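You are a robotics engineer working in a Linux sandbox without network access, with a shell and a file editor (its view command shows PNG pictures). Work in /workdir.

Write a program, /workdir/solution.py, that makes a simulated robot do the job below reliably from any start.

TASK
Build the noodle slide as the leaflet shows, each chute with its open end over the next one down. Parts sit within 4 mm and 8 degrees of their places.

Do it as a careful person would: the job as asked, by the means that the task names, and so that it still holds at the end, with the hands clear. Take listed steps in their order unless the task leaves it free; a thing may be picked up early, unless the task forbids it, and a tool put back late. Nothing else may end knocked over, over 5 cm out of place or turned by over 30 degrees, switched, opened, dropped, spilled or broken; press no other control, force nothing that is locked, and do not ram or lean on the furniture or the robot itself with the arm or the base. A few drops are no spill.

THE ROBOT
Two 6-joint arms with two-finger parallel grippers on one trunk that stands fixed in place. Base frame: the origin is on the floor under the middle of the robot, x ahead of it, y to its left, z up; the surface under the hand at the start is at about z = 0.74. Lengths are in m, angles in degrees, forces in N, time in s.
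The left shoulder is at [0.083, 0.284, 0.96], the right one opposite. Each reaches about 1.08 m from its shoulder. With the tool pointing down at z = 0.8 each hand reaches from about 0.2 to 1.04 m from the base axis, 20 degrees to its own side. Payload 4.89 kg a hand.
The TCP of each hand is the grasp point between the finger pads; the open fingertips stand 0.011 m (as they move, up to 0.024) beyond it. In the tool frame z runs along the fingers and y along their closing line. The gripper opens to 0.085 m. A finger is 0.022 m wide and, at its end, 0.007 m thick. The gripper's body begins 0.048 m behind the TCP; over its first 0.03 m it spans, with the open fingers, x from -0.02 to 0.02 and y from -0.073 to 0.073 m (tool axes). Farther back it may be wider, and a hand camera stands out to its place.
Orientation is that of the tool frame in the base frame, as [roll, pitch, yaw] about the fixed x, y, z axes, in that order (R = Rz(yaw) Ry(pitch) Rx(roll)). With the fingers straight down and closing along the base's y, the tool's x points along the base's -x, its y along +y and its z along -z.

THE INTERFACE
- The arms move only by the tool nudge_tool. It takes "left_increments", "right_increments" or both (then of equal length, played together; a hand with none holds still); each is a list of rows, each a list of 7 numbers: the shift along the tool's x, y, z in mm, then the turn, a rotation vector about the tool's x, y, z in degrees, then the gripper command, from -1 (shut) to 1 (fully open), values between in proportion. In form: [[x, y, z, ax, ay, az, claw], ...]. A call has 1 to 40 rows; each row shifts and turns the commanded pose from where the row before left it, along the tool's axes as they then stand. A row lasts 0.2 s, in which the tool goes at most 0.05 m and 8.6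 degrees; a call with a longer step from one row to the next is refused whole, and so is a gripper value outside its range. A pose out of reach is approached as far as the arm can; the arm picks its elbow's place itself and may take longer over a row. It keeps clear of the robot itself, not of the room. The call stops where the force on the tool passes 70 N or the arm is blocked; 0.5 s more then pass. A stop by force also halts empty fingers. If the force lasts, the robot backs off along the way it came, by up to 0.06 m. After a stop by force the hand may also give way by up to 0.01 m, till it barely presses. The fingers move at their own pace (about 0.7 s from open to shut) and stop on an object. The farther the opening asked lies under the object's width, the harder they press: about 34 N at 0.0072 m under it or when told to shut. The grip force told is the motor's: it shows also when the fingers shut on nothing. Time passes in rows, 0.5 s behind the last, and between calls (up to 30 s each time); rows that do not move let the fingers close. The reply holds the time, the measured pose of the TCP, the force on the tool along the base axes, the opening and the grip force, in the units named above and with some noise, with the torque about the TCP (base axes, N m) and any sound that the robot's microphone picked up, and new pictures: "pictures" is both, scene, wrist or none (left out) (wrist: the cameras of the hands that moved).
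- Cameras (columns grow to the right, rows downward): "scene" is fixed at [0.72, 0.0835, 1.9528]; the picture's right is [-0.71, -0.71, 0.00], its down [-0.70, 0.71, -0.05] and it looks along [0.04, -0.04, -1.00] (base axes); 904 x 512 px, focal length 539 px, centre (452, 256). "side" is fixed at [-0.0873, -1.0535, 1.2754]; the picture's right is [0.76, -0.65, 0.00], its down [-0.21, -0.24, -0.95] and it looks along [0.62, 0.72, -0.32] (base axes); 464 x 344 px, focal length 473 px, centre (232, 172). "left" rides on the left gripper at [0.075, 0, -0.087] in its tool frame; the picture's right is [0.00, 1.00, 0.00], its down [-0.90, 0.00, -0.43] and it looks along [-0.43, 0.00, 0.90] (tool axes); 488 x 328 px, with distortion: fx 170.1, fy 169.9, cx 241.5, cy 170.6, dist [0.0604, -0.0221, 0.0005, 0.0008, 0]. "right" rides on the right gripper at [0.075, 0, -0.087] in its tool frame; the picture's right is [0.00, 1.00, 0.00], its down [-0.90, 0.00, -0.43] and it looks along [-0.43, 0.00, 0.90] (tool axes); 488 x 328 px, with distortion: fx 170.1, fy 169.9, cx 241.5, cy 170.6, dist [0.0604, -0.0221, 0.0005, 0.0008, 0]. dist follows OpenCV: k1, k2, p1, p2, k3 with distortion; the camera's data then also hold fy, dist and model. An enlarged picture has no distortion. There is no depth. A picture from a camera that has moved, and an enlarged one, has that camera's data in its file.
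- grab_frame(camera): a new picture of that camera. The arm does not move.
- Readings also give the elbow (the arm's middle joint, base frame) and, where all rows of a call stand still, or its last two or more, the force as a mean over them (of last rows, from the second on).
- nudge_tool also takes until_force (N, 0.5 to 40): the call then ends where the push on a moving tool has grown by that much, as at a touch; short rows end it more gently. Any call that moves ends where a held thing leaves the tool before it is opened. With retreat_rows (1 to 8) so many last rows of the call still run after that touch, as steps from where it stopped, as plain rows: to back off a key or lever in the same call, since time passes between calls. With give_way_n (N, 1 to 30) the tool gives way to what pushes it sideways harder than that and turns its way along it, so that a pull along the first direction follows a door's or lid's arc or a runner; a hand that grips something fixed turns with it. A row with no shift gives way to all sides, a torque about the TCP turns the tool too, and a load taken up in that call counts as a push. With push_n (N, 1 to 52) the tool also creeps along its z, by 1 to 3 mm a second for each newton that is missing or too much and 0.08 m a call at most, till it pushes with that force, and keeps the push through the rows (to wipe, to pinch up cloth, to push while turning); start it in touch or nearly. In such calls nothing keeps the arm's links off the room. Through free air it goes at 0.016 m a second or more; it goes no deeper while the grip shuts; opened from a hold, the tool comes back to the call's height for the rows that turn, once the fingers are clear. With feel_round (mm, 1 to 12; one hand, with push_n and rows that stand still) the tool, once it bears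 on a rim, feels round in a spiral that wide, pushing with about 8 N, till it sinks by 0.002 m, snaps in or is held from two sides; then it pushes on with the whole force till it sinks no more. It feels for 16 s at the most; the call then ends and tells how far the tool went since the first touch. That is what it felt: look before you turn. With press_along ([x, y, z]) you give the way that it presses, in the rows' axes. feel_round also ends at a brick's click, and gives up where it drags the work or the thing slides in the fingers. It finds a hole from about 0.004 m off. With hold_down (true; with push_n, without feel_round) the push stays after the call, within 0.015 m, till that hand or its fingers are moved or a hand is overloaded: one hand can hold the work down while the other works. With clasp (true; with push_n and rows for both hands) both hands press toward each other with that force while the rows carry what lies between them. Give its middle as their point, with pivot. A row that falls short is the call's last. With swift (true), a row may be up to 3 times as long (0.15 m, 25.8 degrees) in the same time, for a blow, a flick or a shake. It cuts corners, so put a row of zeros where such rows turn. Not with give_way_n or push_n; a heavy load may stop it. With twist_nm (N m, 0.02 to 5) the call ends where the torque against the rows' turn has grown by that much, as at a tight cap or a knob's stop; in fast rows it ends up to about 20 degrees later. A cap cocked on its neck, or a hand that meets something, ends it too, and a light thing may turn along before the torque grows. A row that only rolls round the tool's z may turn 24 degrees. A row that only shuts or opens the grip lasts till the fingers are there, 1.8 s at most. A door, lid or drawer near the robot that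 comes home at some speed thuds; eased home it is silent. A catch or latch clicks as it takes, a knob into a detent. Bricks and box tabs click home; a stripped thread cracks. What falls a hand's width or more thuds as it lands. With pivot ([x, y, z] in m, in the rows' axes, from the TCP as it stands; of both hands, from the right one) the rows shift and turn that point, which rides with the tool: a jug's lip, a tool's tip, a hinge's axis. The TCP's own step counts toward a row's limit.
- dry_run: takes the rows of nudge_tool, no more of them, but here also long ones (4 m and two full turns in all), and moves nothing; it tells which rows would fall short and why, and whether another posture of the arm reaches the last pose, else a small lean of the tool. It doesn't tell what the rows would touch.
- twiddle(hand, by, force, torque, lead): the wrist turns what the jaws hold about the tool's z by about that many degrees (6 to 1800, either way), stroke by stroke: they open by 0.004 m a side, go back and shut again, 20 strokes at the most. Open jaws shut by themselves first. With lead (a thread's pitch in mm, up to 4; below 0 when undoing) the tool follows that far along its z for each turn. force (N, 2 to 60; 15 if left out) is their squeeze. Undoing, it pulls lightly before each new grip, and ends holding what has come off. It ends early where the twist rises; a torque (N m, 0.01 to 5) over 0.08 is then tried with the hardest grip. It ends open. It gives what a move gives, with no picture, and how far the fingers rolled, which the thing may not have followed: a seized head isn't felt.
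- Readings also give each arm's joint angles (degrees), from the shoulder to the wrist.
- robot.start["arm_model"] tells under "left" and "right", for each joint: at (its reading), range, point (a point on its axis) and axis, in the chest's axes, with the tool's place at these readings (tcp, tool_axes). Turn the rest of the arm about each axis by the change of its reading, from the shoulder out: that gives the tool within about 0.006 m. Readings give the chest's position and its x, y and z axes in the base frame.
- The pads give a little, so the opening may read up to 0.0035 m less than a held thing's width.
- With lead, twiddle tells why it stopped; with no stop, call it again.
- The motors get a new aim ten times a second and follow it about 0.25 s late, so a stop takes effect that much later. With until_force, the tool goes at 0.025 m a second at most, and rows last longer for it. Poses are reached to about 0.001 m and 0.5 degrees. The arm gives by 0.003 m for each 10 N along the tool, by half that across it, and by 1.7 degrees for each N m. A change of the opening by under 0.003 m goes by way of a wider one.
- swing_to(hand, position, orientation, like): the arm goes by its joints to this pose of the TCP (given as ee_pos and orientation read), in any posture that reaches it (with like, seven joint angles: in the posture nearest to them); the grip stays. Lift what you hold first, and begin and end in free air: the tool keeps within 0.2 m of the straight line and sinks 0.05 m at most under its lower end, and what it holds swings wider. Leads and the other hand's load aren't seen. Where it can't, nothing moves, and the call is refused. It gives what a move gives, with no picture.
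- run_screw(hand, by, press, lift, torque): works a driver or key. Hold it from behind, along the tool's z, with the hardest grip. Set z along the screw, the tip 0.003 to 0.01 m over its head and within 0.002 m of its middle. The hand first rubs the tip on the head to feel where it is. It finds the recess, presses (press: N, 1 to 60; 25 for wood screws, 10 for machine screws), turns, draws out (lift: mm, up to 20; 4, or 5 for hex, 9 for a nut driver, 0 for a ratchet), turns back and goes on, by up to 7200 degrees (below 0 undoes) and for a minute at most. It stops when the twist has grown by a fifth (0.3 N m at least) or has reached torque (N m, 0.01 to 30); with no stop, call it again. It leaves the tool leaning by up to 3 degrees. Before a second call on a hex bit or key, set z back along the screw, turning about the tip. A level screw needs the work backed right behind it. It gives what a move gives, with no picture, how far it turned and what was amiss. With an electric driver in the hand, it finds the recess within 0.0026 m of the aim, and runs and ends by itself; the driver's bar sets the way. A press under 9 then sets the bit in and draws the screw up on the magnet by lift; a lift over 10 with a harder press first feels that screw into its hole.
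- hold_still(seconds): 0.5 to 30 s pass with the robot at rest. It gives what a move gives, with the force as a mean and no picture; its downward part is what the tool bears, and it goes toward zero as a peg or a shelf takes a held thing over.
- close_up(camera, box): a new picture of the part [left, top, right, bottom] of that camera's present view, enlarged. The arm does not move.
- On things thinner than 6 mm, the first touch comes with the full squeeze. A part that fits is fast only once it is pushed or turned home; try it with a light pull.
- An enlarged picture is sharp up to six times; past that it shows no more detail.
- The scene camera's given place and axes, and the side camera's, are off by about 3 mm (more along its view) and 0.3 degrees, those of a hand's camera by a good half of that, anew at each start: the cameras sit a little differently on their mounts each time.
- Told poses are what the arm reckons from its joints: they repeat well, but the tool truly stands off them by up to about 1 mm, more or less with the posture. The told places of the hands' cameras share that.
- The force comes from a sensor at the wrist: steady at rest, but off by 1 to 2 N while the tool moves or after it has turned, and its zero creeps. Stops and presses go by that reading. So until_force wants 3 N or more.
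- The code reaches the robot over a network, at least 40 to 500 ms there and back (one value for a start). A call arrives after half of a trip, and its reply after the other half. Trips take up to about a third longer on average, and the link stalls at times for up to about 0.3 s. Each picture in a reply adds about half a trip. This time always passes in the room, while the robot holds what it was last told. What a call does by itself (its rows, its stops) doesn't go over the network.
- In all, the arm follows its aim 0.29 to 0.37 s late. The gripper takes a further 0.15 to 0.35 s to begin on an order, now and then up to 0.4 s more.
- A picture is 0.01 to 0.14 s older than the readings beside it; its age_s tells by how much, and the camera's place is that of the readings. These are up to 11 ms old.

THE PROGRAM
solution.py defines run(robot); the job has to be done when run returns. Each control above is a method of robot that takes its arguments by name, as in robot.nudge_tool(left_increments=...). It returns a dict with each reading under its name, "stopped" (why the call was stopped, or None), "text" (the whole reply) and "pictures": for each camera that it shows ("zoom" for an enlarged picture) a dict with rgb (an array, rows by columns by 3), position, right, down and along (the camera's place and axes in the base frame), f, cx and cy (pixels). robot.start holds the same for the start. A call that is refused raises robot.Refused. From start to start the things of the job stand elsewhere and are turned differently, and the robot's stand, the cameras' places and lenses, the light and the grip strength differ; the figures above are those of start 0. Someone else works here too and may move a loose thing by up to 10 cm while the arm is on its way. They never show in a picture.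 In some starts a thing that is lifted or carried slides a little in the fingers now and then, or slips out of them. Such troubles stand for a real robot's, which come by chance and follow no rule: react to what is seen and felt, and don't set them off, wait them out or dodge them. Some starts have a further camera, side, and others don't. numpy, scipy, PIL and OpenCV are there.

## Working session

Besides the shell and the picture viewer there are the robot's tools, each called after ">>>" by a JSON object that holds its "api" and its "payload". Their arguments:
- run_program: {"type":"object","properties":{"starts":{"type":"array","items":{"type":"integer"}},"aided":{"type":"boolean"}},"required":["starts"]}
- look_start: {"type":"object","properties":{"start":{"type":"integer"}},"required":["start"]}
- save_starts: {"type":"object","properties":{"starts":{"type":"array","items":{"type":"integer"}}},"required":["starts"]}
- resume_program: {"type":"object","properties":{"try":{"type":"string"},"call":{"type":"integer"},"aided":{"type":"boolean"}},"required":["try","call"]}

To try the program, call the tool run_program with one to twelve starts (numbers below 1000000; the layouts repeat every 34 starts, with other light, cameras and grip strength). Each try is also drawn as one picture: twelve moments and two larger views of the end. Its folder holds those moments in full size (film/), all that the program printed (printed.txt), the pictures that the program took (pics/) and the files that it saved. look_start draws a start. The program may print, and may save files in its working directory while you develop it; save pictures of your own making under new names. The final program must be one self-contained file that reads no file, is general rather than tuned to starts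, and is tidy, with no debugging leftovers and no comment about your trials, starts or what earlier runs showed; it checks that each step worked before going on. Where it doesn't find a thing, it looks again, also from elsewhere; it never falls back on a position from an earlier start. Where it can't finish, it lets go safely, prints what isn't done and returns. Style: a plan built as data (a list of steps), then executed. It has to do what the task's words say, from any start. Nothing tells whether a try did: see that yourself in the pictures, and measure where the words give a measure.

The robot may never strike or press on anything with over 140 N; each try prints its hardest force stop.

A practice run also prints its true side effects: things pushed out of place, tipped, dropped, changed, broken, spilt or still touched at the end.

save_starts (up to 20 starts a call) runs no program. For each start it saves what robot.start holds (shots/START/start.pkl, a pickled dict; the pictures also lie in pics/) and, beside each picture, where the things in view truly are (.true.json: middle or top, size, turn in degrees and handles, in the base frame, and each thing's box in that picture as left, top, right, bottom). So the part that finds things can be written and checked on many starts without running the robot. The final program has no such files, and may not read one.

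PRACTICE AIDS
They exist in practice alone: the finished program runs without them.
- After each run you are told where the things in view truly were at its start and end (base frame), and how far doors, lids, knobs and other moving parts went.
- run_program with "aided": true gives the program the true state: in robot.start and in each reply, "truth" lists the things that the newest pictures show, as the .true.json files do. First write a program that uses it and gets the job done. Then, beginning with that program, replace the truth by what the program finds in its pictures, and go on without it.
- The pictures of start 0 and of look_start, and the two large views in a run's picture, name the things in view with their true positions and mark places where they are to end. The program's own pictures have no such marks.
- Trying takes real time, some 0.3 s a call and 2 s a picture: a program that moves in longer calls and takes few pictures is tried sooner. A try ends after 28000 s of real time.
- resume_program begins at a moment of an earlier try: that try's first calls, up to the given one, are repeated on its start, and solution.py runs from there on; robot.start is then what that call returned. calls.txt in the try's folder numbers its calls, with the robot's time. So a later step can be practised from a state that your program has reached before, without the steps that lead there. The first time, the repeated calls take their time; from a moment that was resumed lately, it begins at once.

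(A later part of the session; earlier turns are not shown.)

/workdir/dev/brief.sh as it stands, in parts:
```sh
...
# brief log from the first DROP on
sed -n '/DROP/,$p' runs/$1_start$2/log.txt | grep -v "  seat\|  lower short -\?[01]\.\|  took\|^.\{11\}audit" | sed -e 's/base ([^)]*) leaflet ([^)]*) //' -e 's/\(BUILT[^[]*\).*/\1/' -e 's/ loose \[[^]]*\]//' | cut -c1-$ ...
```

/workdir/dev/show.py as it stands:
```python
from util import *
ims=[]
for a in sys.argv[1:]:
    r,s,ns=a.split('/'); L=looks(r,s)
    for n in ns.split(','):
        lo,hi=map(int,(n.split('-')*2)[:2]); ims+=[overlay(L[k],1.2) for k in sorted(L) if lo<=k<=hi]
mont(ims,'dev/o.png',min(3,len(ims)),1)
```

>>> {"api": "run_program", "payload": {"starts": [80,81,82,83,84,85,86,87,102,103,104,105], "aided": true}}

```text
start 80: the program ran to its end; ended at 840 s after 434 calls; force stops 0; side effects: none; picture: runs/019_start80/film.png
truly, at the start (base frame, m): noodle slide base middle [0.858, -0.052, 0.765], turned -90.0 degrees; short post middle [0.883, 0.272, 0.768], turned 85.0 degrees; chute middle [0.695, -0.308, 0.765], turned -89.0 degrees; long post middle [0.889, 0.163, 0.786], turned 75.0 degrees; chute middle [0.818, -0.333, 0.765], turned -4.0 degrees; long post middle [0.716, 0.066, 0.782], turned -53.0 degrees; short post middle [0.757, 0.377, 0.768], turned 37.0 degrees; chute middle [0.945, -0.518, 0.761], turned -179.0 degrees; long post middle [0.767, 0.162, 0.786], turned -121.0 degrees; long post middle [0.755, 0.32, 0.786], turned 165.0 degrees; chute middle [0.932, -0.304, 0.765], turned -89.0 degrees; long post middle [1.065, 0.2, 0.782], turned 147.0 degrees; long post middle [0.642, 0.101, 0.782], turned -148.0 degrees; short post middle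 [0.72, 0.461, 0.764], turned -41.0 degrees; spout middle [0.679, -0.168, 0.759], turned 135.0 degrees; water wheel middle [0.905, -0.428, 0.769], turned -89.0 degrees
truly, at the end (base frame, m): noodle slide base middle [0.858, -0.052, 0.765], turned -90.0 degrees; short post middle [0.939, 0.08, 0.922], turned 90.0 degrees; chute middle [0.938, -0.008, 0.919], turned -90.0 degrees; long post middle [0.939, -0.012, 0.796], turned 90.0 degrees; chute middle [0.826, -0.133, 0.811], turned 90.0 degrees; long post middle [0.939, 0.079, 0.796], turned -1.0 degrees; short post middle [0.938, -0.118, 0.85], turned -90.0 degrees; chute middle [0.938, -0.114, 0.883], turned -90.0 degrees; long post middle [0.89, -0.177, 0.796], turned 180.0 degrees; long post middle [0.939, 0.08, 0.868], turned 179.0 degrees; chute middle [0.894, -0.176, 0.847], turned 180.0 degrees; long post middle [0.939, -0.012, 0.868], turned 90.0 degrees; long post middle [0.938, -0.118, 0.796], turned 179.0 degrees; short post middle [0.826, -0.129, 0.778], turned -90.0 degrees; spout middle [0.94, 0.064, 0.953], turned -88.0 degrees; water wheel middle [0.827, -0.039, 0.782], turned -91.0 degrees
 434   837 END cpu 55 built 16

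start 81: the program ran to its end; ended at 800 s after 450 calls; force stops 0; side effects: none; picture: runs/019_start81/film.png
truly, at the start (base frame, m): noodle slide base middle [0.817, 0.045, 0.765], turned 180.0 degrees; short post middle [0.818, 0.362, 0.768], turned 126.0 degrees; chute middle [0.723, -0.435, 0.761], turned 24.0 degrees; long post middle [0.628, 0.134, 0.782], turned 132.0 degrees; chute middle [0.776, -0.216, 0.765], turned -90.0 degrees; long post middle [0.701, 0.592, 0.782], turned 10.0 degrees; short post middle [0.917, 0.201, 0.764], turned 68.0 degrees; chute middle [0.855, -0.216, 0.765], turned -90.0 degrees; long post middle [0.794, 0.196, 0.782], turned 98.0 degrees; long post middle [1.022, 0.329, 0.782], turned 50.0 degrees; chute middle [1.013, -0.328, 0.761], turned -100.0 degrees; long post middle [0.9, 0.586, 0.782], turned 108.0 degrees; long post middle [0.653, 0.198, 0.782], turned 142.0 degrees; short post middle [0.957, 0.453, 0.768], turned 33.0 degrees; spout middle [0.794, -0.332, 0.763], turned -96.0 degrees; water wheel middle [0.905, -0.34, 0.769], turned -90.0 degrees
truly, at the end (base frame, m): noodle slide base middle [0.817, 0.045, 0.765], turned 180.0 degrees; short post middle [0.741, 0.078, 0.778], turned 90.0 degrees; chute middle [0.737, 0.078, 0.811], turned 0.0 degrees; long post middle [0.692, 0.014, 0.796], turned 90.0 degrees; chute middle [0.757, -0.034, 0.883], turned 180.0 degrees; long post middle [0.752, -0.035, 0.796], turned -1.0 degrees; short post middle [0.949, -0.036, 0.922], turned 90.0 degrees; chute middle [0.692, 0.01, 0.847], turned 90.0 degrees; long post middle [0.949, -0.036, 0.796], turned -180.0 degrees; long post middle [0.857, -0.035, 0.868], turned -1.0 degrees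; chute middle [0.861, -0.035, 0.919], turned 179.0 degrees; long post middle [0.857, -0.036, 0.796], turned 90.0 degrees; long post middle [0.949, -0.036, 0.868], turned 90.0 degrees; short post middle [0.752, -0.035, 0.85], turned 0.0 degrees; spout middle [0.932, -0.036, 0.953], turned 180.0 degrees; water wheel middle [0.829, 0.077, 0.782], turned -1.0 degrees
Setback: the short post is not between the fingers
 450   798 END cpu 62 built 16

start 82: the program ran to its end; ended at 915 s after 479 calls; force stops 0; side effects: none; picture: runs/019_start82/film.png
truly, at the start (base frame, m): noodle slide base middle [0.853, 0.058, 0.765], turned -92.0 degrees; short post middle [1.034, 0.435, 0.764], turned 32.0 degrees; chute middle [0.692, -0.171, 0.765], turned -144.0 degrees; long post middle [0.914, 0.451, 0.786], turned 107.0 degrees; chute middle [0.786, -0.209, 0.765], turned -102.0 degrees; long post middle [0.817, 0.51, 0.782], turned -140.0 degrees; short post middle [0.653, 0.07, 0.764], turned 81.0 degrees; chute middle [0.781, -0.43, 0.761], turned 169.0 degrees; long post middle [0.676, -0.016, 0.782], turned 166.0 degrees; long post middle [0.756, 0.561, 0.782], turned 116.0 degrees; chute middle [0.941, -0.242, 0.765], turned -102.0 degrees; long post middle [0.75, 0.417, 0.786], turned 139.0 degrees; long post middle [0.639, 0.175, 0.782], turned 120.0 degrees; short post middle [0.627, 0.403, 0.764], turned -85.0 degrees; spout middle [1.037, -0.363, 0.759], turned -122.0 degrees; water wheel middle [0.886, -0.357, 0.769], turned -102.0 degrees
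truly, at the end (base frame, m): noodle slide base middle [0.853, 0.058, 0.765], turned -92.0 degrees; short post middle [0.931, -0.009, 0.85], turned -2.0 degrees; chute middle [0.819, -0.023, 0.811], turned 89.0 degrees; long post middle [0.935, 0.096, 0.796], turned 178.0 degrees; chute middle [0.931, -0.005, 0.883], turned -92.0 degrees; long post middle [0.937, 0.188, 0.868], turned -92.0 degrees; short post middle [0.819, -0.018, 0.778], turned 88.0 degrees; chute middle [0.887, -0.068, 0.847], turned 178.0 degrees; long post middle [0.937, 0.188, 0.796], turned 178.0 degrees; long post middle [0.882, -0.068, 0.796], turned 89.0 degrees; chute middle [0.935, 0.1, 0.919], turned -92.0 degrees; long post middle [0.935, 0.096, 0.868], turned 88.0 degrees; long post middle [0.932, -0.009, 0.796], turned 87.0 degrees; short post middle [0.937, 0.188, 0.922], turned 178.0 degrees; spout middle [0.937, 0.171, 0.953], turned -92.0 degrees; water wheel middle [0.823, 0.07, 0.782], turned -92.0 degrees
Setback: the spout cannot be put in place as it is held
 479   913 END cpu 61 built 16

start 83: the program ran to its end; ended at 1014 s after 494 calls; force stops 0; side effects: none; picture: runs/019_start83/film.png
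truly, at the start (base frame, m): noodle slide base middle [0.886, -0.151, 0.765], turned -91.0 degrees; short post middle [1.006, 0.121, 0.768], turned 61.0 degrees; chute middle [0.71, -0.271, 0.761], turned 81.0 degrees; long post middle [0.932, 0.144, 0.786], turned 10.0 degrees; chute middle [0.777, -0.393, 0.765], turned -164.0 degrees; long post middle [0.796, 0.196, 0.786], turned -8.0 degrees; short post middle [0.676, -0.039, 0.764], turned 130.0 degrees; chute middle [0.947, -0.654, 0.761], turned -174.0 degrees; long post middle [0.705, -0.166, 0.782], turned 39.0 degrees; long post middle [0.927, 0.253, 0.786], turned 96.0 degrees; chute middle [0.973, -0.4, 0.765], turned -128.0 degrees; long post middle [0.737, -0.01, 0.782], turned 19.0 degrees; long post middle [0.725, -0.106, 0.782], turned -128.0 degrees; short post middle [1.069, 0.227, 0.764], turned 65.0 degrees; spout middle [0.827, -0.524, 0.763], turned 26.0 degrees; water wheel middle [0.955, -0.54, 0.769], turned -90.0 degrees
truly, at the end (base frame, m): noodle slide base middle [0.886, -0.151, 0.765], turned -91.0 degrees; short post middle [0.969, -0.021, 0.922], turned 89.0 degrees; chute middle [0.92, -0.277, 0.847], turned 179.0 degrees; long post middle [0.967, -0.113, 0.868], turned -3.0 degrees; chute middle [0.852, -0.231, 0.811], turned 89.0 degrees; long post middle [0.915, -0.277, 0.796], turned -1.0 degrees; short post middle [0.852, -0.227, 0.778], turned 89.0 degrees; chute middle [0.965, -0.213, 0.883], turned -92.0 degrees; long post middle [0.969, -0.021, 0.796], turned -1.0 degrees; long post middle [0.969, -0.021, 0.868], turned 89.0 degrees; chute middle [0.967, -0.109, 0.919], turned -91.0 degrees; long post middle [0.967, -0.113, 0.796], turned -1.0 degrees; long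 post middle [0.964, -0.218, 0.796], turned -92.0 degrees; short post middle [0.965, -0.218, 0.85], turned 88.0 degrees; spout middle [0.969, -0.038, 0.953], turned -91.0 degrees; water wheel middle [0.853, -0.139, 0.782], turned -92.0 degrees
Setback: the short post is not between the fingers
 494  1010 END cpu 78 built 16

start 84: the program ran to its end; ended at 912 s after 465 calls; force stops 0; side effects: none; picture: runs/019_start84/film.png
truly, at the start (base frame, m): noodle slide base middle [0.808, -0.106, 0.765], turned -2.0 degrees; short post middle [0.681, 0.086, 0.764], turned -144.0 degrees; chute middle [0.765, -0.307, 0.765], turned 73.0 degrees; long post middle [0.898, 0.104, 0.782], turned 100.0 degrees; chute middle [0.813, -0.532, 0.761], turned -75.0 degrees; long post middle [0.621, 0.312, 0.782], turned 109.0 degrees; short post middle [0.688, 0.468, 0.764], turned 156.0 degrees; chute middle [0.855, -0.316, 0.765], turned -90.0 degrees; long post middle [0.787, 0.429, 0.782], turned 11.0 degrees; long post middle [0.809, 0.271, 0.786], turned 179.0 degrees; chute middle [1.101, -0.411, 0.761], turned 97.0 degrees; long post middle [0.909, 0.043, 0.782], turned -119.0 degrees; long post middle [0.717, 0.324, 0.786], turned 155.0 degrees; short post middle [0.715, 0.169, 0.768], turned 178.0 degrees; spout middle [0.663, -0.54, 0.759], turned -140.0 degrees; water wheel middle [0.905, -0.44, 0.769], turned -90.0 degrees
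truly, at the end (base frame, m): noodle slide base middle [0.808, -0.106, 0.765], turned -2.0 degrees; short post middle [0.885, -0.14, 0.778], turned 178.0 degrees; chute middle [0.934, -0.073, 0.847], turned -92.0 degrees; long post middle [0.772, -0.025, 0.868], turned 88.0 degrees; chute middle [0.872, -0.029, 0.883], turned -3.0 degrees; long post middle [0.934, -0.078, 0.796], turned 88.0 degrees; short post middle [0.876, -0.029, 0.85], turned -2.0 degrees; chute middle [0.889, -0.14, 0.811], turned 178.0 degrees; long post middle [0.68, -0.022, 0.868], turned -2.0 degrees; long post middle [0.679, -0.022, 0.796], turned 178.0 degrees; chute middle [0.767, -0.025, 0.919], turned -2.0 degrees; long post middle [0.876, -0.029, 0.796], turned -92.0 degrees; long post middle [0.771, -0.025, 0.796], turned 88.0 degrees; short post middle [0.679, -0.022, 0.922], turned 179.0 degrees; spout middle [0.695, -0.022, 0.953], turned -1.0 degrees; water wheel middle [0.796, -0.138, 0.782], turned -2.0 degrees
 465   909 END cpu 56 built 16

start 85: the program ran to its end; ended at 1016 s after 521 calls; force stops 0; side effects: none; picture: runs/019_start85/film.png
truly, at the start (base frame, m): noodle slide base middle [0.833, -0.033, 0.765], turned -91.0 degrees; short post middle [0.624, 0.193, 0.764], turned 65.0 degrees; chute middle [0.697, -0.316, 0.765], turned -90.0 degrees; long post middle [0.852, 0.174, 0.786], turned 27.0 degrees; chute middle [0.776, -0.316, 0.765], turned -90.0 degrees; long post middle [0.676, 0.322, 0.786], turned -142.0 degrees; short post middle [0.721, 0.454, 0.764], turned -122.0 degrees; chute middle [0.792, -0.503, 0.761], turned 81.0 degrees; long post middle [0.818, 0.353, 0.786], turned -169.0 degrees; long post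 middle [0.677, -0.001, 0.782], turned -65.0 degrees; chute middle [1.079, -0.278, 0.761], turned 8.0 degrees; long post middle [0.731, 0.19, 0.786], turned 138.0 degrees; long post middle [0.668, 0.121, 0.782], turned -163.0 degrees; short post middle [0.741, 0.351, 0.768], turned -160.0 degrees; spout middle [0.667, -0.441, 0.763], turned 120.0 degrees; water wheel middle [0.905, -0.44, 0.769], turned -90.0 degrees
truly, at the end (base frame, m): noodle slide base middle [0.833, -0.033, 0.765], turned -91.0 degrees; short post middle [0.801, -0.11, 0.778], turned -1.0 degrees; chute middle [0.912, -0.095, 0.883], turned -91.0 degrees; long post middle [0.914, 0.006, 0.796], turned 0.0 degrees; chute middle [0.801, -0.115, 0.811], turned 90.0 degrees; long post middle [0.915, 0.098, 0.868], turned 179.0 degrees; short post middle [0.916, 0.098, 0.922], turned 179.0 degrees; chute middle [0.868, -0.158, 0.847], turned 180.0 degrees; long post middle [0.914, 0.006, 0.868], turned 90.0 degrees; long post middle [0.915, 0.098, 0.796], turned -1.0 degrees; chute middle [0.914, 0.01, 0.919], turned -90.0 degrees; long post middle [0.864, -0.159, 0.796], turned 90.0 degrees; long post middle [0.912, -0.099, 0.796], turned 179.0 degrees; short post middle [0.912, -0.099, 0.85], turned 179.0 degrees; spout middle [0.916, 0.081, 0.953], turned -91.0 degrees; water wheel middle [0.802, -0.021, 0.782], turned -91.0 degrees
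Setback: the short post is not between the fingers
Setback: the spout cannot be put in place as it is held
 521  1013 END cpu 79 built 16

start 86: the program ran to its end; ended at 1006 s after 493 calls; force stops 0; side effects: none; picture: runs/019_start86/film.png
truly, at the start (base frame, m): noodle slide base middle [0.835, -0.045, 0.765], turned -90.0 degrees; short post middle [0.638, 0.156, 0.764], turned 56.0 degrees; chute middle [0.697, -0.316, 0.765], turned -90.0 degrees; long post middle [0.609, 0.246, 0.782], turned 39.0 degrees; chute middle [0.776, -0.316, 0.765], turned -90.0 degrees; long post middle [0.775, 0.509, 0.782], turned 158.0 degrees; short post middle [0.687, 0.322, 0.768], turned -166.0 degrees; chute middle [0.922, -0.57, 0.761], turned 15.0 degrees; long post middle [0.988, 0.006, 0.782], turned 27.0 degrees; long post middle [0.931, 0.436, 0.782], turned 143.0 degrees; chute middle [0.934, -0.316, 0.765], turned -90.0 degrees; long post middle [0.818, 0.297, 0.786], turned 164.0 degrees; long post middle [0.675, 0.069, 0.782], turned 83.0 degrees; short post middle [0.774, 0.303, 0.768], turned 164.0 degrees; spout middle [0.69, -0.532, 0.759], turned 47.0 degrees; water wheel middle [0.905, -0.44, 0.769], turned -90.0 degrees
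truly, at the end (base frame, m): noodle slide base middle [0.835, -0.045, 0.765], turned -90.0 degrees; short post middle [0.803, -0.122, 0.778], turned 0.0 degrees; chute middle [0.915, 0.0, 0.919], turned -90.0 degrees; long post middle [0.915, -0.11, 0.796], turned 0.0 degrees; chute middle [0.872, -0.17, 0.847], turned -179.0 degrees; long post middle [0.916, 0.087, 0.868], turned 89.0 degrees; short post middle [0.915, -0.11, 0.85], turned 180.0 degrees; chute middle [0.803, -0.126, 0.811], turned 90.0 degrees; long post middle [0.915, -0.005, 0.868], turned -90.0 degrees; long post middle [0.915, -0.005, 0.796], turned -180.0 degrees; chute middle [0.915, -0.105, 0.883], turned -90.0 degrees; long post middle [0.867, -0.17, 0.796], turned -180.0 degrees; long post middle [0.915, 0.087, 0.796], turned 90.0 degrees; short post middle [0.916, 0.087, 0.922], turned 180.0 degrees; spout middle [0.915, 0.07, 0.953], turned -92.0 degrees; water wheel middle [0.803, -0.033, 0.782], turned -90.0 degrees
Setback: the spout cannot be put in place as it is held
 493  1002 END cpu 66 built 16

start 87: the program ran to its end; ended at 789 s after 452 calls; force stops 0; side effects: none; picture: runs/019_start87/film.png
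truly, at the start (base frame, m): noodle slide base middle [0.8, 0.106, 0.765], turned 179.0 degrees; short post middle [0.789, 0.556, 0.764], turned 11.0 degrees; chute middle [0.763, -0.067, 0.761], turned 23.0 degrees; long post middle [1.108, 0.315, 0.782], turned 159.0 degrees; chute middle [0.776, -0.216, 0.765], turned -90.0 degrees; long post middle [0.807, 0.459, 0.786], turned -141.0 degrees; short post middle [0.625, 0.439, 0.764], turned -2.0 degrees; chute middle [0.855, -0.216, 0.765], turned -90.0 degrees; long post middle [0.93, 0.293, 0.786], turned -43.0 degrees; long post middle [0.627, 0.368, 0.782], turned 73.0 degrees; chute middle [0.956, -0.186, 0.765], turned 105.0 degrees; long post middle [0.81, 0.404, 0.786], turned -29.0 degrees; long post middle [0.87, 0.294, 0.786], turned -22.0 degrees; short post middle [0.738, 0.286, 0.768], turned 81.0 degrees; spout middle [0.71, -0.49, 0.759], turned 180.0 degrees; water wheel middle [0.905, -0.34, 0.769], turned -90.0 degrees
truly, at the end (base frame, m): noodle slide base middle [0.8, 0.106, 0.765], turned 179.0 degrees; short post middle [0.931, 0.025, 0.922], turned -90.0 degrees; chute middle [0.718, 0.139, 0.811], turned 0.0 degrees; long post middle [0.838, 0.026, 0.868], turned -179.0 degrees; chute middle [0.675, 0.072, 0.847], turned 90.0 degrees; long post middle [0.734, 0.027, 0.796], turned 178.0 degrees; short post middle [0.734, 0.027, 0.85], turned 0.0 degrees; chute middle [0.738, 0.027, 0.883], turned 180.0 degrees; long post middle [0.931, 0.025, 0.868], turned -89.0 degrees; long post middle [0.675, 0.076, 0.796], turned 89.0 degrees; chute middle [0.843, 0.026, 0.919], turned 180.0 degrees; long post middle [0.931, 0.025, 0.796], turned 0.0 degrees; long post middle [0.839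, 0.026, 0.796], turned 0.0 degrees; short post middle [0.723, 0.139, 0.778], turned 90.0 degrees; spout middle [0.914, 0.025, 0.953], turned 179.0 degrees; water wheel middle [0.811, 0.138, 0.782], turned -1.0 degrees
 452   788 END cpu 54 built 16

start 102: the program ran to its end; ended at 338 s after 133 calls; force stops 0; side effects: none; picture: runs/019_start102/film.png
truly, at the start (base frame, m): noodle slide base middle [0.879, -0.062, 0.765], turned -89.0 degrees; short post middle [0.687, 0.016, 0.764], turned -65.0 degrees; chute middle [0.677, -0.461, 0.765], turned 167.0 degrees; long post middle [0.737, 0.246, 0.786], turned -176.0 degrees; chute middle [0.776, -0.316, 0.765], turned -90.0 degrees; long post middle [0.8, 0.475, 0.782], turned -157.0 degrees; short post middle [0.985, 0.468, 0.764], turned -38.0 degrees; chute middle [0.855, -0.316, 0.765], turned -90.0 degrees; long post middle [0.714, 0.176, 0.786], turned -77.0 degrees; long post middle [1.026, 0.231, 0.782], turned 83.0 degrees; chute middle [0.934, -0.316, 0.765], turned -90.0 degrees; long post middle [0.882, 0.189, 0.786], turned -74.0 degrees; long post middle [0.673, 0.105, 0.782], turned 154.0 degrees; short post middle [0.748, 0.362, 0.768], turned 77.0 degrees; spout middle [0.67, -0.05, 0.759], turned 94.0 degrees; water wheel middle [0.905, -0.44, 0.769], turned -90.0 degrees
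truly, at the end (base frame, m): noodle slide base middle [0.879, -0.062, 0.765], turned -89.0 degrees; short post middle [0.687, 0.016, 0.764], turned -65.0 degrees; chute middle [0.677, -0.461, 0.765], turned 167.0 degrees; long post middle [0.737, 0.246, 0.786], turned -176.0 degrees; chute middle [0.776, -0.316, 0.765], turned -90.0 degrees; long post middle [0.8, 0.475, 0.782], turned -157.0 degrees; short post middle [0.985, 0.468, 0.764], turned -38.0 degrees; chute middle [0.855, -0.316, 0.765], turned -90.0 degrees; long post middle [0.714, 0.176, 0.786], turned -77.0 degrees; long post middle [1.026, 0.231, 0.782], turned 83.0 degrees; chute middle [0.934, -0.316, 0.765], turned -90.0 degrees; long post middle [0.882, 0.189, 0.786], turned -74.0 degrees; long post middle [0.673, 0.105, 0.782], turned 154.0 degrees; short post middle [0.748, 0.362, 0.768], turned 77.0 degrees; spout middle [0.67, -0.05, 0.759], turned 94.0 degrees; water wheel middle [0.845, -0.072, 0.784], turned -64.0 degrees
Setback: the water wheel is not in the fingers
Setback: no grip is free on a water wheel
Setback: no grip is free on a water wheel
Setback: no grip is free on a water wheel
Setback: no grip is free on a water wheel
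Setback: no grip is free on a water wheel
Not done: water wheel on the forks, cup on the ring, long post on the first peg, long post on the second peg, long post on the third peg, long post on the fourth peg, short post on the fifth peg, long post on the first peg, long post on the second peg, short post on the first peg, short post on the third peg, chute on the fifth peg, chute on the fourth peg, chute on the third peg, chute on the second peg, spout on the first peg
 133   338 END cpu 96 built 0

start 103: the program ran to its end; ended at 962 s after 438 calls; force stops 0; side effects: none; picture: runs/019_start103/film.png
truly, at the start (base frame, m): noodle slide base middle [0.872, -0.082, 0.765], turned 95.0 degrees; short post middle [0.79, 0.222, 0.768], turned -95.0 degrees; chute middle [0.63, -0.526, 0.761], turned -91.0 degrees; long post middle [0.681, -0.117, 0.782], turned 155.0 degrees; chute middle [0.711, -0.394, 0.765], turned 168.0 degrees; long post middle [0.746, 0.224, 0.786], turned 19.0 degrees; short post middle [0.944, 0.322, 0.768], turned -121.0 degrees; chute middle [0.855, -0.366, 0.765], turned -90.0 degrees; long post middle [0.636, 0.211, 0.782], turned -167.0 degrees; long post middle [0.668, -0.055, 0.782], turned -134.0 degrees; chute middle [0.934, -0.366, 0.765], turned -90.0 degrees; long post middle [0.859, 0.128, 0.786], turned 166.0 degrees; long post middle [0.698, 0.464, 0.782], turned -50.0 degrees; short post middle [0.607, 0.039, 0.764], turned -80.0 degrees; spout middle [0.932, -0.616, 0.759], turned -139.0 degrees; water wheel middle [0.905, -0.49, 0.769], turned -90.0 degrees
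truly, at the end (base frame, m): noodle slide base middle [0.872, -0.082, 0.765], turned 95.0 degrees; short post middle [0.786, -0.024, 0.85], turned -85.0 degrees; chute middle [0.825, 0.04, 0.847], turned 5.0 degrees; long post middle [0.804, -0.22, 0.796], turned -175.0 degrees; chute middle [0.897, 0.001, 0.811], turned -85.0 degrees; long post middle [0.804, -0.22, 0.868], turned 4.0 degrees; short post middle [0.897, -0.003, 0.778], turned -85.0 degrees; chute middle [0.796, -0.134, 0.919], turned 95.0 degrees; long post middle [0.786, -0.024, 0.796], turned -176.0 degrees; long post middle [0.796, -0.129, 0.796], turned -175.0 degrees; chute middle [0.786, -0.029, 0.883], turned 95.0 degrees; long post middle [0.796, -0.129, 0.868], turned -175.0 degrees; long post middle [0.829, 0.04, 0.796], turned -85.0 degrees; short post middle [0.804, -0.221, 0.922], turned -85.0 degrees; spout middle [0.803, -0.204, 0.953], turned 95.0 degrees; water wheel middle [0.904, -0.092, 0.782], turned -85.0 degrees
 438   959 END cpu 57 built 16

start 104: the program ran to its end; ended at 1047 s after 475 calls; force stops 0; side effects: none; picture: runs/019_start104/film.png
truly, at the start (base frame, m): noodle slide base middle [0.855, 0.052, 0.765], turned -85.0 degrees; short post middle [0.61, 0.38, 0.764], turned -172.0 degrees; chute middle [0.697, -0.216, 0.765], turned -90.0 degrees; long post middle [0.687, 0.055, 0.782], turned 89.0 degrees; chute middle [0.776, -0.216, 0.765], turned -90.0 degrees; long post middle [0.696, 0.138, 0.782], turned 7.0 degrees; short post middle [1.057, 0.366, 0.764], turned -13.0 degrees; chute middle [0.855, -0.216, 0.765], turned -90.0 degrees; long post middle [0.732, 0.287, 0.786], turned 14.0 degrees; long post middle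 [0.895, 0.272, 0.786], turned -12.0 degrees; chute middle [1.003, -0.312, 0.761], turned -55.0 degrees; long post middle [0.755, 0.336, 0.786], turned -118.0 degrees; long post middle [0.705, 0.525, 0.782], turned -82.0 degrees; short post middle [0.856, 0.528, 0.764], turned -34.0 degrees; spout middle [0.862, -0.471, 0.759], turned -157.0 degrees; water wheel middle [0.905, -0.34, 0.769], turned -90.0 degrees
truly, at the end (base frame, m): noodle slide base middle [0.855, 0.052, 0.765], turned -85.0 degrees; short post middle [0.925, 0.191, 0.922], turned 95.0 degrees; chute middle [0.83, -0.032, 0.811], turned 95.0 degrees; long post middle [0.94, -0.006, 0.796], turned -176.0 degrees; chute middle [0.902, -0.069, 0.847], turned -175.0 degrees; long post middle [0.925, 0.191, 0.796], turned 5.0 degrees; short post middle [0.94, -0.006, 0.85], turned -85.0 degrees; chute middle [0.939, -0.001, 0.883], turned -85.0 degrees; long post middle [0.925, 0.191, 0.868], turned 96.0 degrees; long post middle [0.932, 0.099, 0.796], turned 4.0 degrees; chute middle [0.932, 0.103, 0.919], turned -85.0 degrees; long post middle [0.897, -0.069, 0.796], turned -175.0 degrees; long post middle [0.932, 0.099, 0.868], turned -175.0 degrees; short post middle [0.83, -0.027, 0.778], turned -85.0 degrees; spout middle [0.926, 0.175, 0.953], turned -86.0 degrees; water wheel middle [0.823, 0.062, 0.782], turned -85.0 degrees
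 475  1043 END cpu 68 built 16

start 105: the program ran to its end; ended at 1068 s after 529 calls; force stops 0; side effects: none; picture: runs/019_start105/film.png
truly, at the start (base frame, m): noodle slide base middle [0.836, 0.068, 0.765], turned -91.0 degrees; short post middle [0.869, 0.267, 0.768], turned 177.0 degrees; chute middle [0.67, -0.078, 0.762], turned -102.0 degrees; long post middle [0.639, 0.41, 0.782], turned 49.0 degrees; chute middle [0.776, -0.216, 0.765], turned -90.0 degrees; long post middle [0.849, 0.592, 0.782], turned 70.0 degrees; short post middle [0.7, 0.328, 0.768], turned -90.0 degrees; chute middle [0.831, -0.239, 0.765], turned -90.0 degrees; long post middle [0.993, 0.192, 0.782], turned 134.0 degrees; long post middle [0.94, 0.316, 0.786], turned -29.0 degrees; chute middle [1.073, -0.254, 0.761], turned -93.0 degrees; long post middle [0.834, 0.343, 0.786], turned 149.0 degrees; long post middle [0.654, 0.032, 0.782], turned 159.0 degrees; short post middle [1.041, 0.326, 0.764], turned 83.0 degrees; spout middle [0.697, -0.444, 0.759], turned -155.0 degrees; water wheel middle [0.905, -0.34, 0.769], turned -90.0 degrees
truly, at the end (base frame, m): noodle slide base middle [0.836, 0.068, 0.765], turned -90.0 degrees; short post middle [0.803, -0.009, 0.778], turned 180.0 degrees; chute middle [0.803, -0.013, 0.811], turned 90.0 degrees; long post middle [0.916, 0.107, 0.868], turned 88.0 degrees; chute middle [0.915, 0.007, 0.883], turned -91.0 degrees; long post middle [0.917, 0.2, 0.868], turned 0.0 degrees; short post middle [0.917, 0.2, 0.922], turned 180.0 degrees; chute middle [0.871, -0.057, 0.847], turned 180.0 degrees; long post middle [0.867, -0.057, 0.796], turned 90.0 degrees; long post middle [0.916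, 0.107, 0.796], turned -2.0 degrees; chute middle [0.916, 0.112, 0.919], turned -91.0 degrees; long post middle [0.915, 0.002, 0.796], turned -180.0 degrees; long post middle [0.917, 0.199, 0.796], turned 180.0 degrees; short post middle [0.915, 0.002, 0.85], turned -1.0 degrees; spout middle [0.917, 0.183, 0.953], turned -90.0 degrees; water wheel middle [0.804, 0.079, 0.782], turned -90.0 degrees
 529  1065 END cpu 71 built 16
```

```bash
cd /workdir; sed -e 's/base ([^)]*) leaflet ([^)]*) //' runs/019_start102/log.txt | cut -c1-200 | head -24; for s in 82 85 86; do echo == $s; grep -B7 -A12 "cannot be put" runs/019_start$s/log.txt | sed -e 's/base ([^)]*) leaflet ([^)]*) //' | cut -c1-170; done; for s in 81 83 85; do echo == $s; grep -B3 -A1 "not between" runs/019_start$s/log.txt | cut -c1-170; done
```

```text
  46    64 mounts [0.1 -0.0 2.5 | 0.1 0.1 0.4] [0.8 -0.1 -1.5 | 0.1 -0.0 0.2] [-4.3 -1.3 6.0 | -0.1 0.0 0.1] [array([0.9 , 0.98, 1.16]), array([0.92, 0.97, 1.13])]
  46    64 survey 11s missing [] built 0 odd []
  46    64   choose 0.1s ('right', 'water wheel', '(904.2 -439.5 764.0 y-89.8 t0.1)', 'w48 c0.0 slant 0', False)
  48    92   inspect 1 [0.66, 0.68] (904.0 -440.1 768.0 y89.7 t0.0) ERR [-1.  -0.1 -1. ] y179.7 t0.0/11
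  48    92   choose 0.0s ('right', 'water wheel', '(904.0 -440.1 768.0 y89.7 t0.0)', 'w48 c0.0 slant 0', False)
  56   108   took w48.0 [-0.1 -0.0 -0.9 | -0.2 0.2 0.3]
  57   114    stopped: stopped in row 18 (right hand): the held thing left the tool; the commanded pose is now the measured one
  57   114 SETBACK the water wheel is not in the fingers [] (904.0 -440.1 768.0 y89.7 t0.0)
  70   141 audit [0.09] 0
  76   160   examine water wheel True 13 0.66 (844.9 -71.5 783.3 y-36.5 t130.9) ERR [-0.1  0.5 -0.7] y27.5 t130.9/38
  76   160 survey 7s missing [] built 0 odd [('water wheel', '(844.9 -71.5 783.3 y-36.5 t130.9)', 'ERR [-0.1  0.5 -0.7] y27.5 t130.9/38')]
  76   160   choose 0.3s None
  76   160 SETBACK no grip is free on a water wheel [] (845.0 -72.2 783.0 y153.1 t100.8)
  90   203   examine water wheel True 1 0.66 (844.9 -71.5 783.4 y-36.0 t130.4) ERR [-0.1  0.5 -0.6] y28.0 t130.4/38
  90   203 audit [0.66] 0
  90   203 survey 2s missing [] built 0 odd [('water wheel', '(844.9 -71.5 783.4 y-36.0 t130.4)', 'ERR [-0.1  0.5 -0.6] y28.0 t130.4/38')]
  90   203   choose 0.4s None
  90   203 SETBACK no grip is free on a water wheel [] (844.9 -71.5 783.4 y-36.0 t130.4)
 104   248   examine water wheel True 1 0.68 (844.8 -71.4 783.4 y-37.7 t131.7) ERR [-0.2  0.6 -0.6] y26.3 t131.7/38
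 104   248 audit [0.68] 0
 104   248 survey 4s missing [] built 0 odd [('water wheel', '(844.8 -71.4 783.4 y-37.7 t131.7)', 'ERR [-0.2  0.6 -0.6] y26.3 t131.7/38')]
 104   248   choose 0.2s None
 104   248 SETBACK no grip is free on a water wheel [] (844.8 -71.4 783.4 y-37.7 t131.7)
 118   286   examine water wheel True 1 0.66 (845.0 -71.5 783.3 y-37.5 t131.6) ERR [-0.   0.5 -0.7] y26.5 t131.6/38
== 82
 418   800   set down (719.1 203.1 740.0 y-150.0 t0.0)
 418   800   choose 0.0s ('left', 'spout', '(719.1 203.1 740.0 y-150.0 t0.0)', 'w30 c0.4 slant 45', False)
 422   815   inspect 1 [0.77, 0.76] (720.9 202.8 739.6 y-150.7 t0.1) ERR [ 1.8 -0.2 -0.4] y-0.7 t0.1/0
 422   815   choose 0.0s ('left', 'spout', '(720.9 202.8 739.6 y-150.7 t0.1)', 'w30 c0.4 slant 45', False)
 430   829   took w30.1 [-0.1 0.0 0.2 | -0.1 0.0 0.1]
 433   837   seat [0.71, 0.7, 0.77] base (855.5 56.5 740.3 y-90.9 t0.0) [-131.7 79.6 194.0 | -0.0 0.0 -0.1]
 434   837   hold [0.43, 0.59] 0.6 w30.1 [2.1 2.2 -6.0 | 5.0 0.8 7.7] loose [2.1 2.2 -6.0 | 4.7 1.0 7.1] ERR [-3.7 -4.8  2.7] y-2.3 t1.6/1
 434   837 SETBACK the spout cannot be put in place as it is held [0.43, 0.59, 0.27, 0.5] (946.5 182.3 967.7 y-99.7 t1.6)
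 440   854 put away
 448   861 audit [0.82, 0.82, 0.82, 0.81, 0.66, 0.69, 0.62] 15
 448   861 survey 2s missing [] built 15 odd []
 448   861   choose 0.0s ('left', 'spout', '(1018.7 302.4 743.2 y-150.0 t0.1)', 'w14 c6.0 slant 17', False)
 450   871   inspect 1 [0.66, 0.67] (1024.4 303.4 739.3 y-148.1 t0.1) ERR [ 1.7 -0.2 -0.6] y-0.1 t0.1/0
 450   871   choose 0.0s ('left', 'spout', '(1024.4 303.4 739.3 y-148.1 t0.1)', 'w14 c6.0 slant 16', False)
 458   885   took w13.1 [-0.4 0.0 -0.5 | 0.0 -0.2 -0.1]
 461   890   seat [0.55, 0.56, 0.82] base (854.6 56.6 740.2 y-91.2 t0.0) [-132.2 79.9 194.0 | 0.0 0.0 0.2]
 462   890   hold [0.57, 0.66] False w13.1 [-1.0 0.3 2.0 | -0.0 -2.8 -1.0] loose [-1.0 0.3 2.0 | -0.0 -2.8 -1.0] ERR [ 0.5  1.7 -2.2] y1.2 t2.4/1
 467   900   lower short -0.7 off [-0.8 -0.1 -0.7 | -0.1 0.1 0.2] F [0.7, -0.1, 0.1]
 471   906 BUILT 9 spout first peg [0.66] [0.2 -1.1 0.9 | 0.8 1.2 -0.0] ERR [ 0.5 -0.3  0.2] y0.8 t0.0/0
 479   913 audit [0.68, 0.78, 0.83, 0.82, 0.81, 0.69, 0.63] 16
== 85
 452   879 BUILT 8 chute second peg [0.77] [-0.6 -0.1 0.4 | -0.0 0.4 0.3] ERR [ 0.9 -0.2 -0.7] y-0.8 t0.0/0
 452   879   choose 0.0s ('right', 'spout', '(674.3 -457.6 742.0 y119.8 t0.0)', 'w30 c0.4 slant 45', False)
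 455   892   inspect 1 [0.64, 0.66] (674.0 -455.6 743.8 y119.2 t0.1) ERR [-0.8 -0.4 -0.2] y-0.8 t0.1/0
 455   892   choose 0.0s ('right', 'spout', '(674.0 -455.6 743.8 y119.2 t0.1)', 'w30 c0.4 slant 45', False)
 463   906   took w30.0 [-0.9 0.0 0.6 | -0.5 0.3 0.1]
 467   918   seat [0.7, 0.71, 0.7] base (833.5 -34.9 740.1 y-90.4 t0.0) [-131.3 80.1 194.0 | 0.0 0.0 0.2]
 468   918   hold [0.44, 0.56] 0.62 w30.0 [-0.9 2.4 -4.1 | 16.7 12.6 16.5] loose [-0.6 2.4 -4.5 | 17.5 13.2 17.0] ERR [-7.8 -6.   4.8] y-18.1 t12.3/2
 468   918 SETBACK the spout cannot be put in place as it is held [0.44, 0.56, 0.32, 0.5] (923.8 83.6 969.0 y-115.1 t12.8)
 474   938 put away
 488   963 audit [0.82, 0.88, 0.77, 0.85, 0.63, 0.65, 0.66, 0.06] 15
 488   963 survey 3s missing [] built 15 odd []
 488   963   choose 0.0s ('left', 'spout', '(696.4 118.8 741.9 y-66.6 t0.0)', 'w30 c0.4 slant 15', False)
 490   969   inspect 1 [0.65, 0.66] (698.3 119.0 739.9 y-66.4 t0.2) ERR [ 0.8 -1.  -0.2] y-0.4 t0.2/0
 490   969   choose 0.0s ('left', 'spout', '(698.3 119.0 739.9 y-66.4 t0.2)', 'w30 c0.4 slant 15', False)
 498   983   took w29.7 [-0.7 -0.0 -0.2 | -0.0 -0.0 -0.4]
 501   989   seat [0.54, 0.53, 0.69] base (833.9 -33.8 739.8 y-90.8 t0.0) [-132.1 80.6 194.0 | -0.0 0.0 -0.0]
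 502   989   hold [0.66, 0.7] False w29.7 [-0.7 -0.0 -0.4 | 0.1 0.4 -0.5] loose [-1.8 0.2 0.1 | 0.4 2.2 -1.3] ERR [ 0.6 -0.6 -0.2] y-0.2 t0.4/0
 507  1000   lower short 0.4 off [0.4 0.2 0.4 | 0.3 0.1 0.0] F [0.1, 0.0, 2.4]
 511  1006 BUILT 9 spout first peg [0.67] [0.6 0.1 -0.0 | -0.2 0.9 0.2] ERR [-0.2 -0.  -0.2] y0.2 t0.0/0
 521  1013 audit [0.7, 0.78, 0.88, 0.77, 0.85, 0.65, 0.67] 16
== 86
 428   888   inspect None [0.05] (675.8 -543.3 741.8 y47.3 t0.0) ERR [-68.2  50.6   1.8] y5.3 t0.0/0
 429   888   choose 0.0s ('right', 'spout', '(742.9 -591.7 741.7 y43.6 t0.1)', 'w30 c0.4 slant 30', False)
 431   892   inspect 1 [0.69, 0.69] (741.1 -592.8 739.4 y41.4 t0.1) ERR [-1.7 -0.  -0.5] y-0.6 t0.1/0
 431   892   choose 0.0s ('right', 'spout', '(741.1 -592.8 739.4 y41.4 t0.1)', 'w30 c0.4 slant 30', False)
 439   907   took w30.0 [-1.4 0.0 0.4 | 0.0 -0.3 -0.2]
 443   920   seat [0.72, 0.72, 0.72] base (833.9 -45.9 740.0 y-90.0 t0.0) [-131.5 80.4 194.0 | 0.0 0.0 0.2]
 444   920   hold [0.46, 0.68] 0.7 w30.0 [1.4 1.3 -0.8 | 2.1 -2.1 2.3] loose [1.4 1.3 -0.8 | 2.1 -2.1 2.3] ERR [-1.4 -0.9  0.4] y-0.1 t2.1/1
 444   920 SETBACK the spout cannot be put in place as it is held [0.46, 0.68, 0.29, 0.23] (902.9 98.8 964.8 y-93.1 t2.1)
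 450   939 put away
 460   945 audit [0.84, 0.89, 0.77, 0.85, 0.69, 0.65, 0.69] 15
 460   945 survey 3s missing [] built 15 odd []
 460   945   choose 0.0s ('left', 'spout', '(666.6 1.2 740.5 y-29.8 t0.5)', 'w30 c0.4 slant 30', False)
 462   958   inspect 1 [0.73, 0.76] (665.9 3.2 740.2 y-31.0 t0.2) ERR [-0.1 -0.2  0.1] y0.0 t0.2/0
 462   958   choose 0.0s ('left', 'spout', '(665.9 3.2 740.2 y-31.0 t0.2)', 'w30 c0.4 slant 30', False)
 470   973   took w29.7 [-0.1 0.0 -0.6 | -0.1 -0.1 0.1]
 473   979   seat [0.52, 0.53, 0.74] base (834.6 -44.9 739.8 y-90.1 t0.0) [-132.1 80.6 194.0 | -0.0 -0.0 -0.2]
 474   979   hold [0.6, 0.63] False w29.7 [-0.2 -0.2 -0.9 | 0.2 -0.1 -0.7] loose [-0.2 -0.1 -1.1 | 1.2 -0.0 2.0] ERR [0.3 0.5 0.2] y1.5 t0.6/0
 479   990   lower short 1.0 off [-0.1 -0.0 1.0 | -0.1 -0.1 -0.2] F [-0.1, -0.1, 2.1]
 483   996 BUILT 9 spout first peg [0.7] [0.6 0.5 0.0 | -0.7 0.6 -1.2] ERR [ 0.1  0.8 -0.2] y1.9 t0.0/0
 493  1002 audit [0.65, 0.81, 0.89, 0.77, 0.84, 0.65, 0.68] 16
== 81
 186   337   choose 0.1s ('left', 'short post', '(817.2 361.7 742.0 y15.0 t0.1)', 'w26 c0.0 slant 0', False)
 188   342   inspect 1 [0.67, 0.67] (817.6 361.0 744.3 y34.7 t0.2) ERR [-0.3 -1.   0.3] y-1.3 t0.2/0
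 188   342   choose 0.0s ('left', 'short post', '(817.6 361.0 744.3 y34.7 t0.2)', 'w26 c0.0 slant 0', False)
 191   347 SETBACK the short post is not between the fingers [] (817.6 361.0 744.3 y34.7 t0.2)
 208   372 audit [0.69, 0.69, 0.7, 0.68, 0.66, 0.77, 0.01] 6
== 83
 281   572   choose 3.2s ('left', 'short post', '(1067.6 227.0 742.1 y-24.3 t0.1)', 'w26 c0.4 slant 30', '(815.0 340.0 740.0 y-30.0 t0.0)')
 283   580   inspect 1 [0.82, 0.82] (1068.5 227.5 740.7 y-25.3 t0.1) ERR [-0.5  0.6  0.7] y-0.3 t0.1/0
 283   580   choose 3.0s ('left', 'short post', '(1068.5 227.5 740.7 y-25.3 t0.1)', 'w26 c0.4 slant 30', '(815.0 340.0 740.0 y-30.0 t0.0)')
 286   588 SETBACK the short post is not between the fingers [] (1068.5 227.6 740.6 y-25.3 t0.0)
 303   619 audit [0.67, 0.61, 0.63, 0.73, 0.71, 0.64, 0.77, 0.04] 10
== 85
 284   551   choose 0.1s ('left', 'short post', '(741.0 349.8 742.0 y19.0 t0.1)', 'w26 c0.4 slant 30', False)
 286   556   inspect 1 [0.66, 0.66] (741.5 350.1 744.0 y21.3 t0.1) ERR [ 0.5 -0.9  0. ] y1.3 t0.1/0
 286   556   choose 0.0s ('left', 'short post', '(741.5 350.1 744.0 y21.3 t0.1)', 'w26 c0.4 slant 30', False)
 289   561 SETBACK the short post is not between the fingers [] (741.5 350.1 744.0 y21.3 t0.1)
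 306   589 audit [0.64, 0.58, 0.68, 0.67, 0.68, 0.66, 0.69, 0.06] 10
```

```bash
cd /workdir; python3 dev/show.py 19/82/434 19/85/468 19/86/444 19/81/191 19/83/286 19/85/289 19/102/71-76; for s in 81 83 85; do grep -A6 "not between" runs/019_start$s/log.txt | grep "choose\|inspect" | head -2| cut -c1-150; done
```

```text
 208   372   choose 0.1s ('left', 'short post', '(806.5 455.0 742.0 y-14.8 t0.1)', 'w26 c0.0 slant 0', False)
 210   382   inspect 1 [0.66, 0.66] (807.7 453.7 744.2 y39.1 t0.2) ERR [-0.3 -1.2  0.2] y0.1 t0.2/0
 303   619   choose 3.0s ('left', 'short post', '(1091.6 170.7 742.2 y-24.0 t0.0)', 'w26 c0.4 slant 45', '(735.0 -160.0 740.0 y0.0 t0.0)')
 306   640   inspect 1 [0.78, 0.77] (1093.2 171.1 740.2 y-26.1 t0.0) ERR [0.2 0.1 0.2] y-1.1 t0.0/0
 306   589   choose 0.1s ('right', 'short post', '(697.5 297.8 742.0 y13.4 t0.1)', 'w26 c0.4 slant 15', False)
 308   598   inspect 1 [0.66, 0.65] (697.0 297.2 744.4 y14.7 t0.1) ERR [-1.  -1.7  0.4] y-0.3 t0.1/0
```

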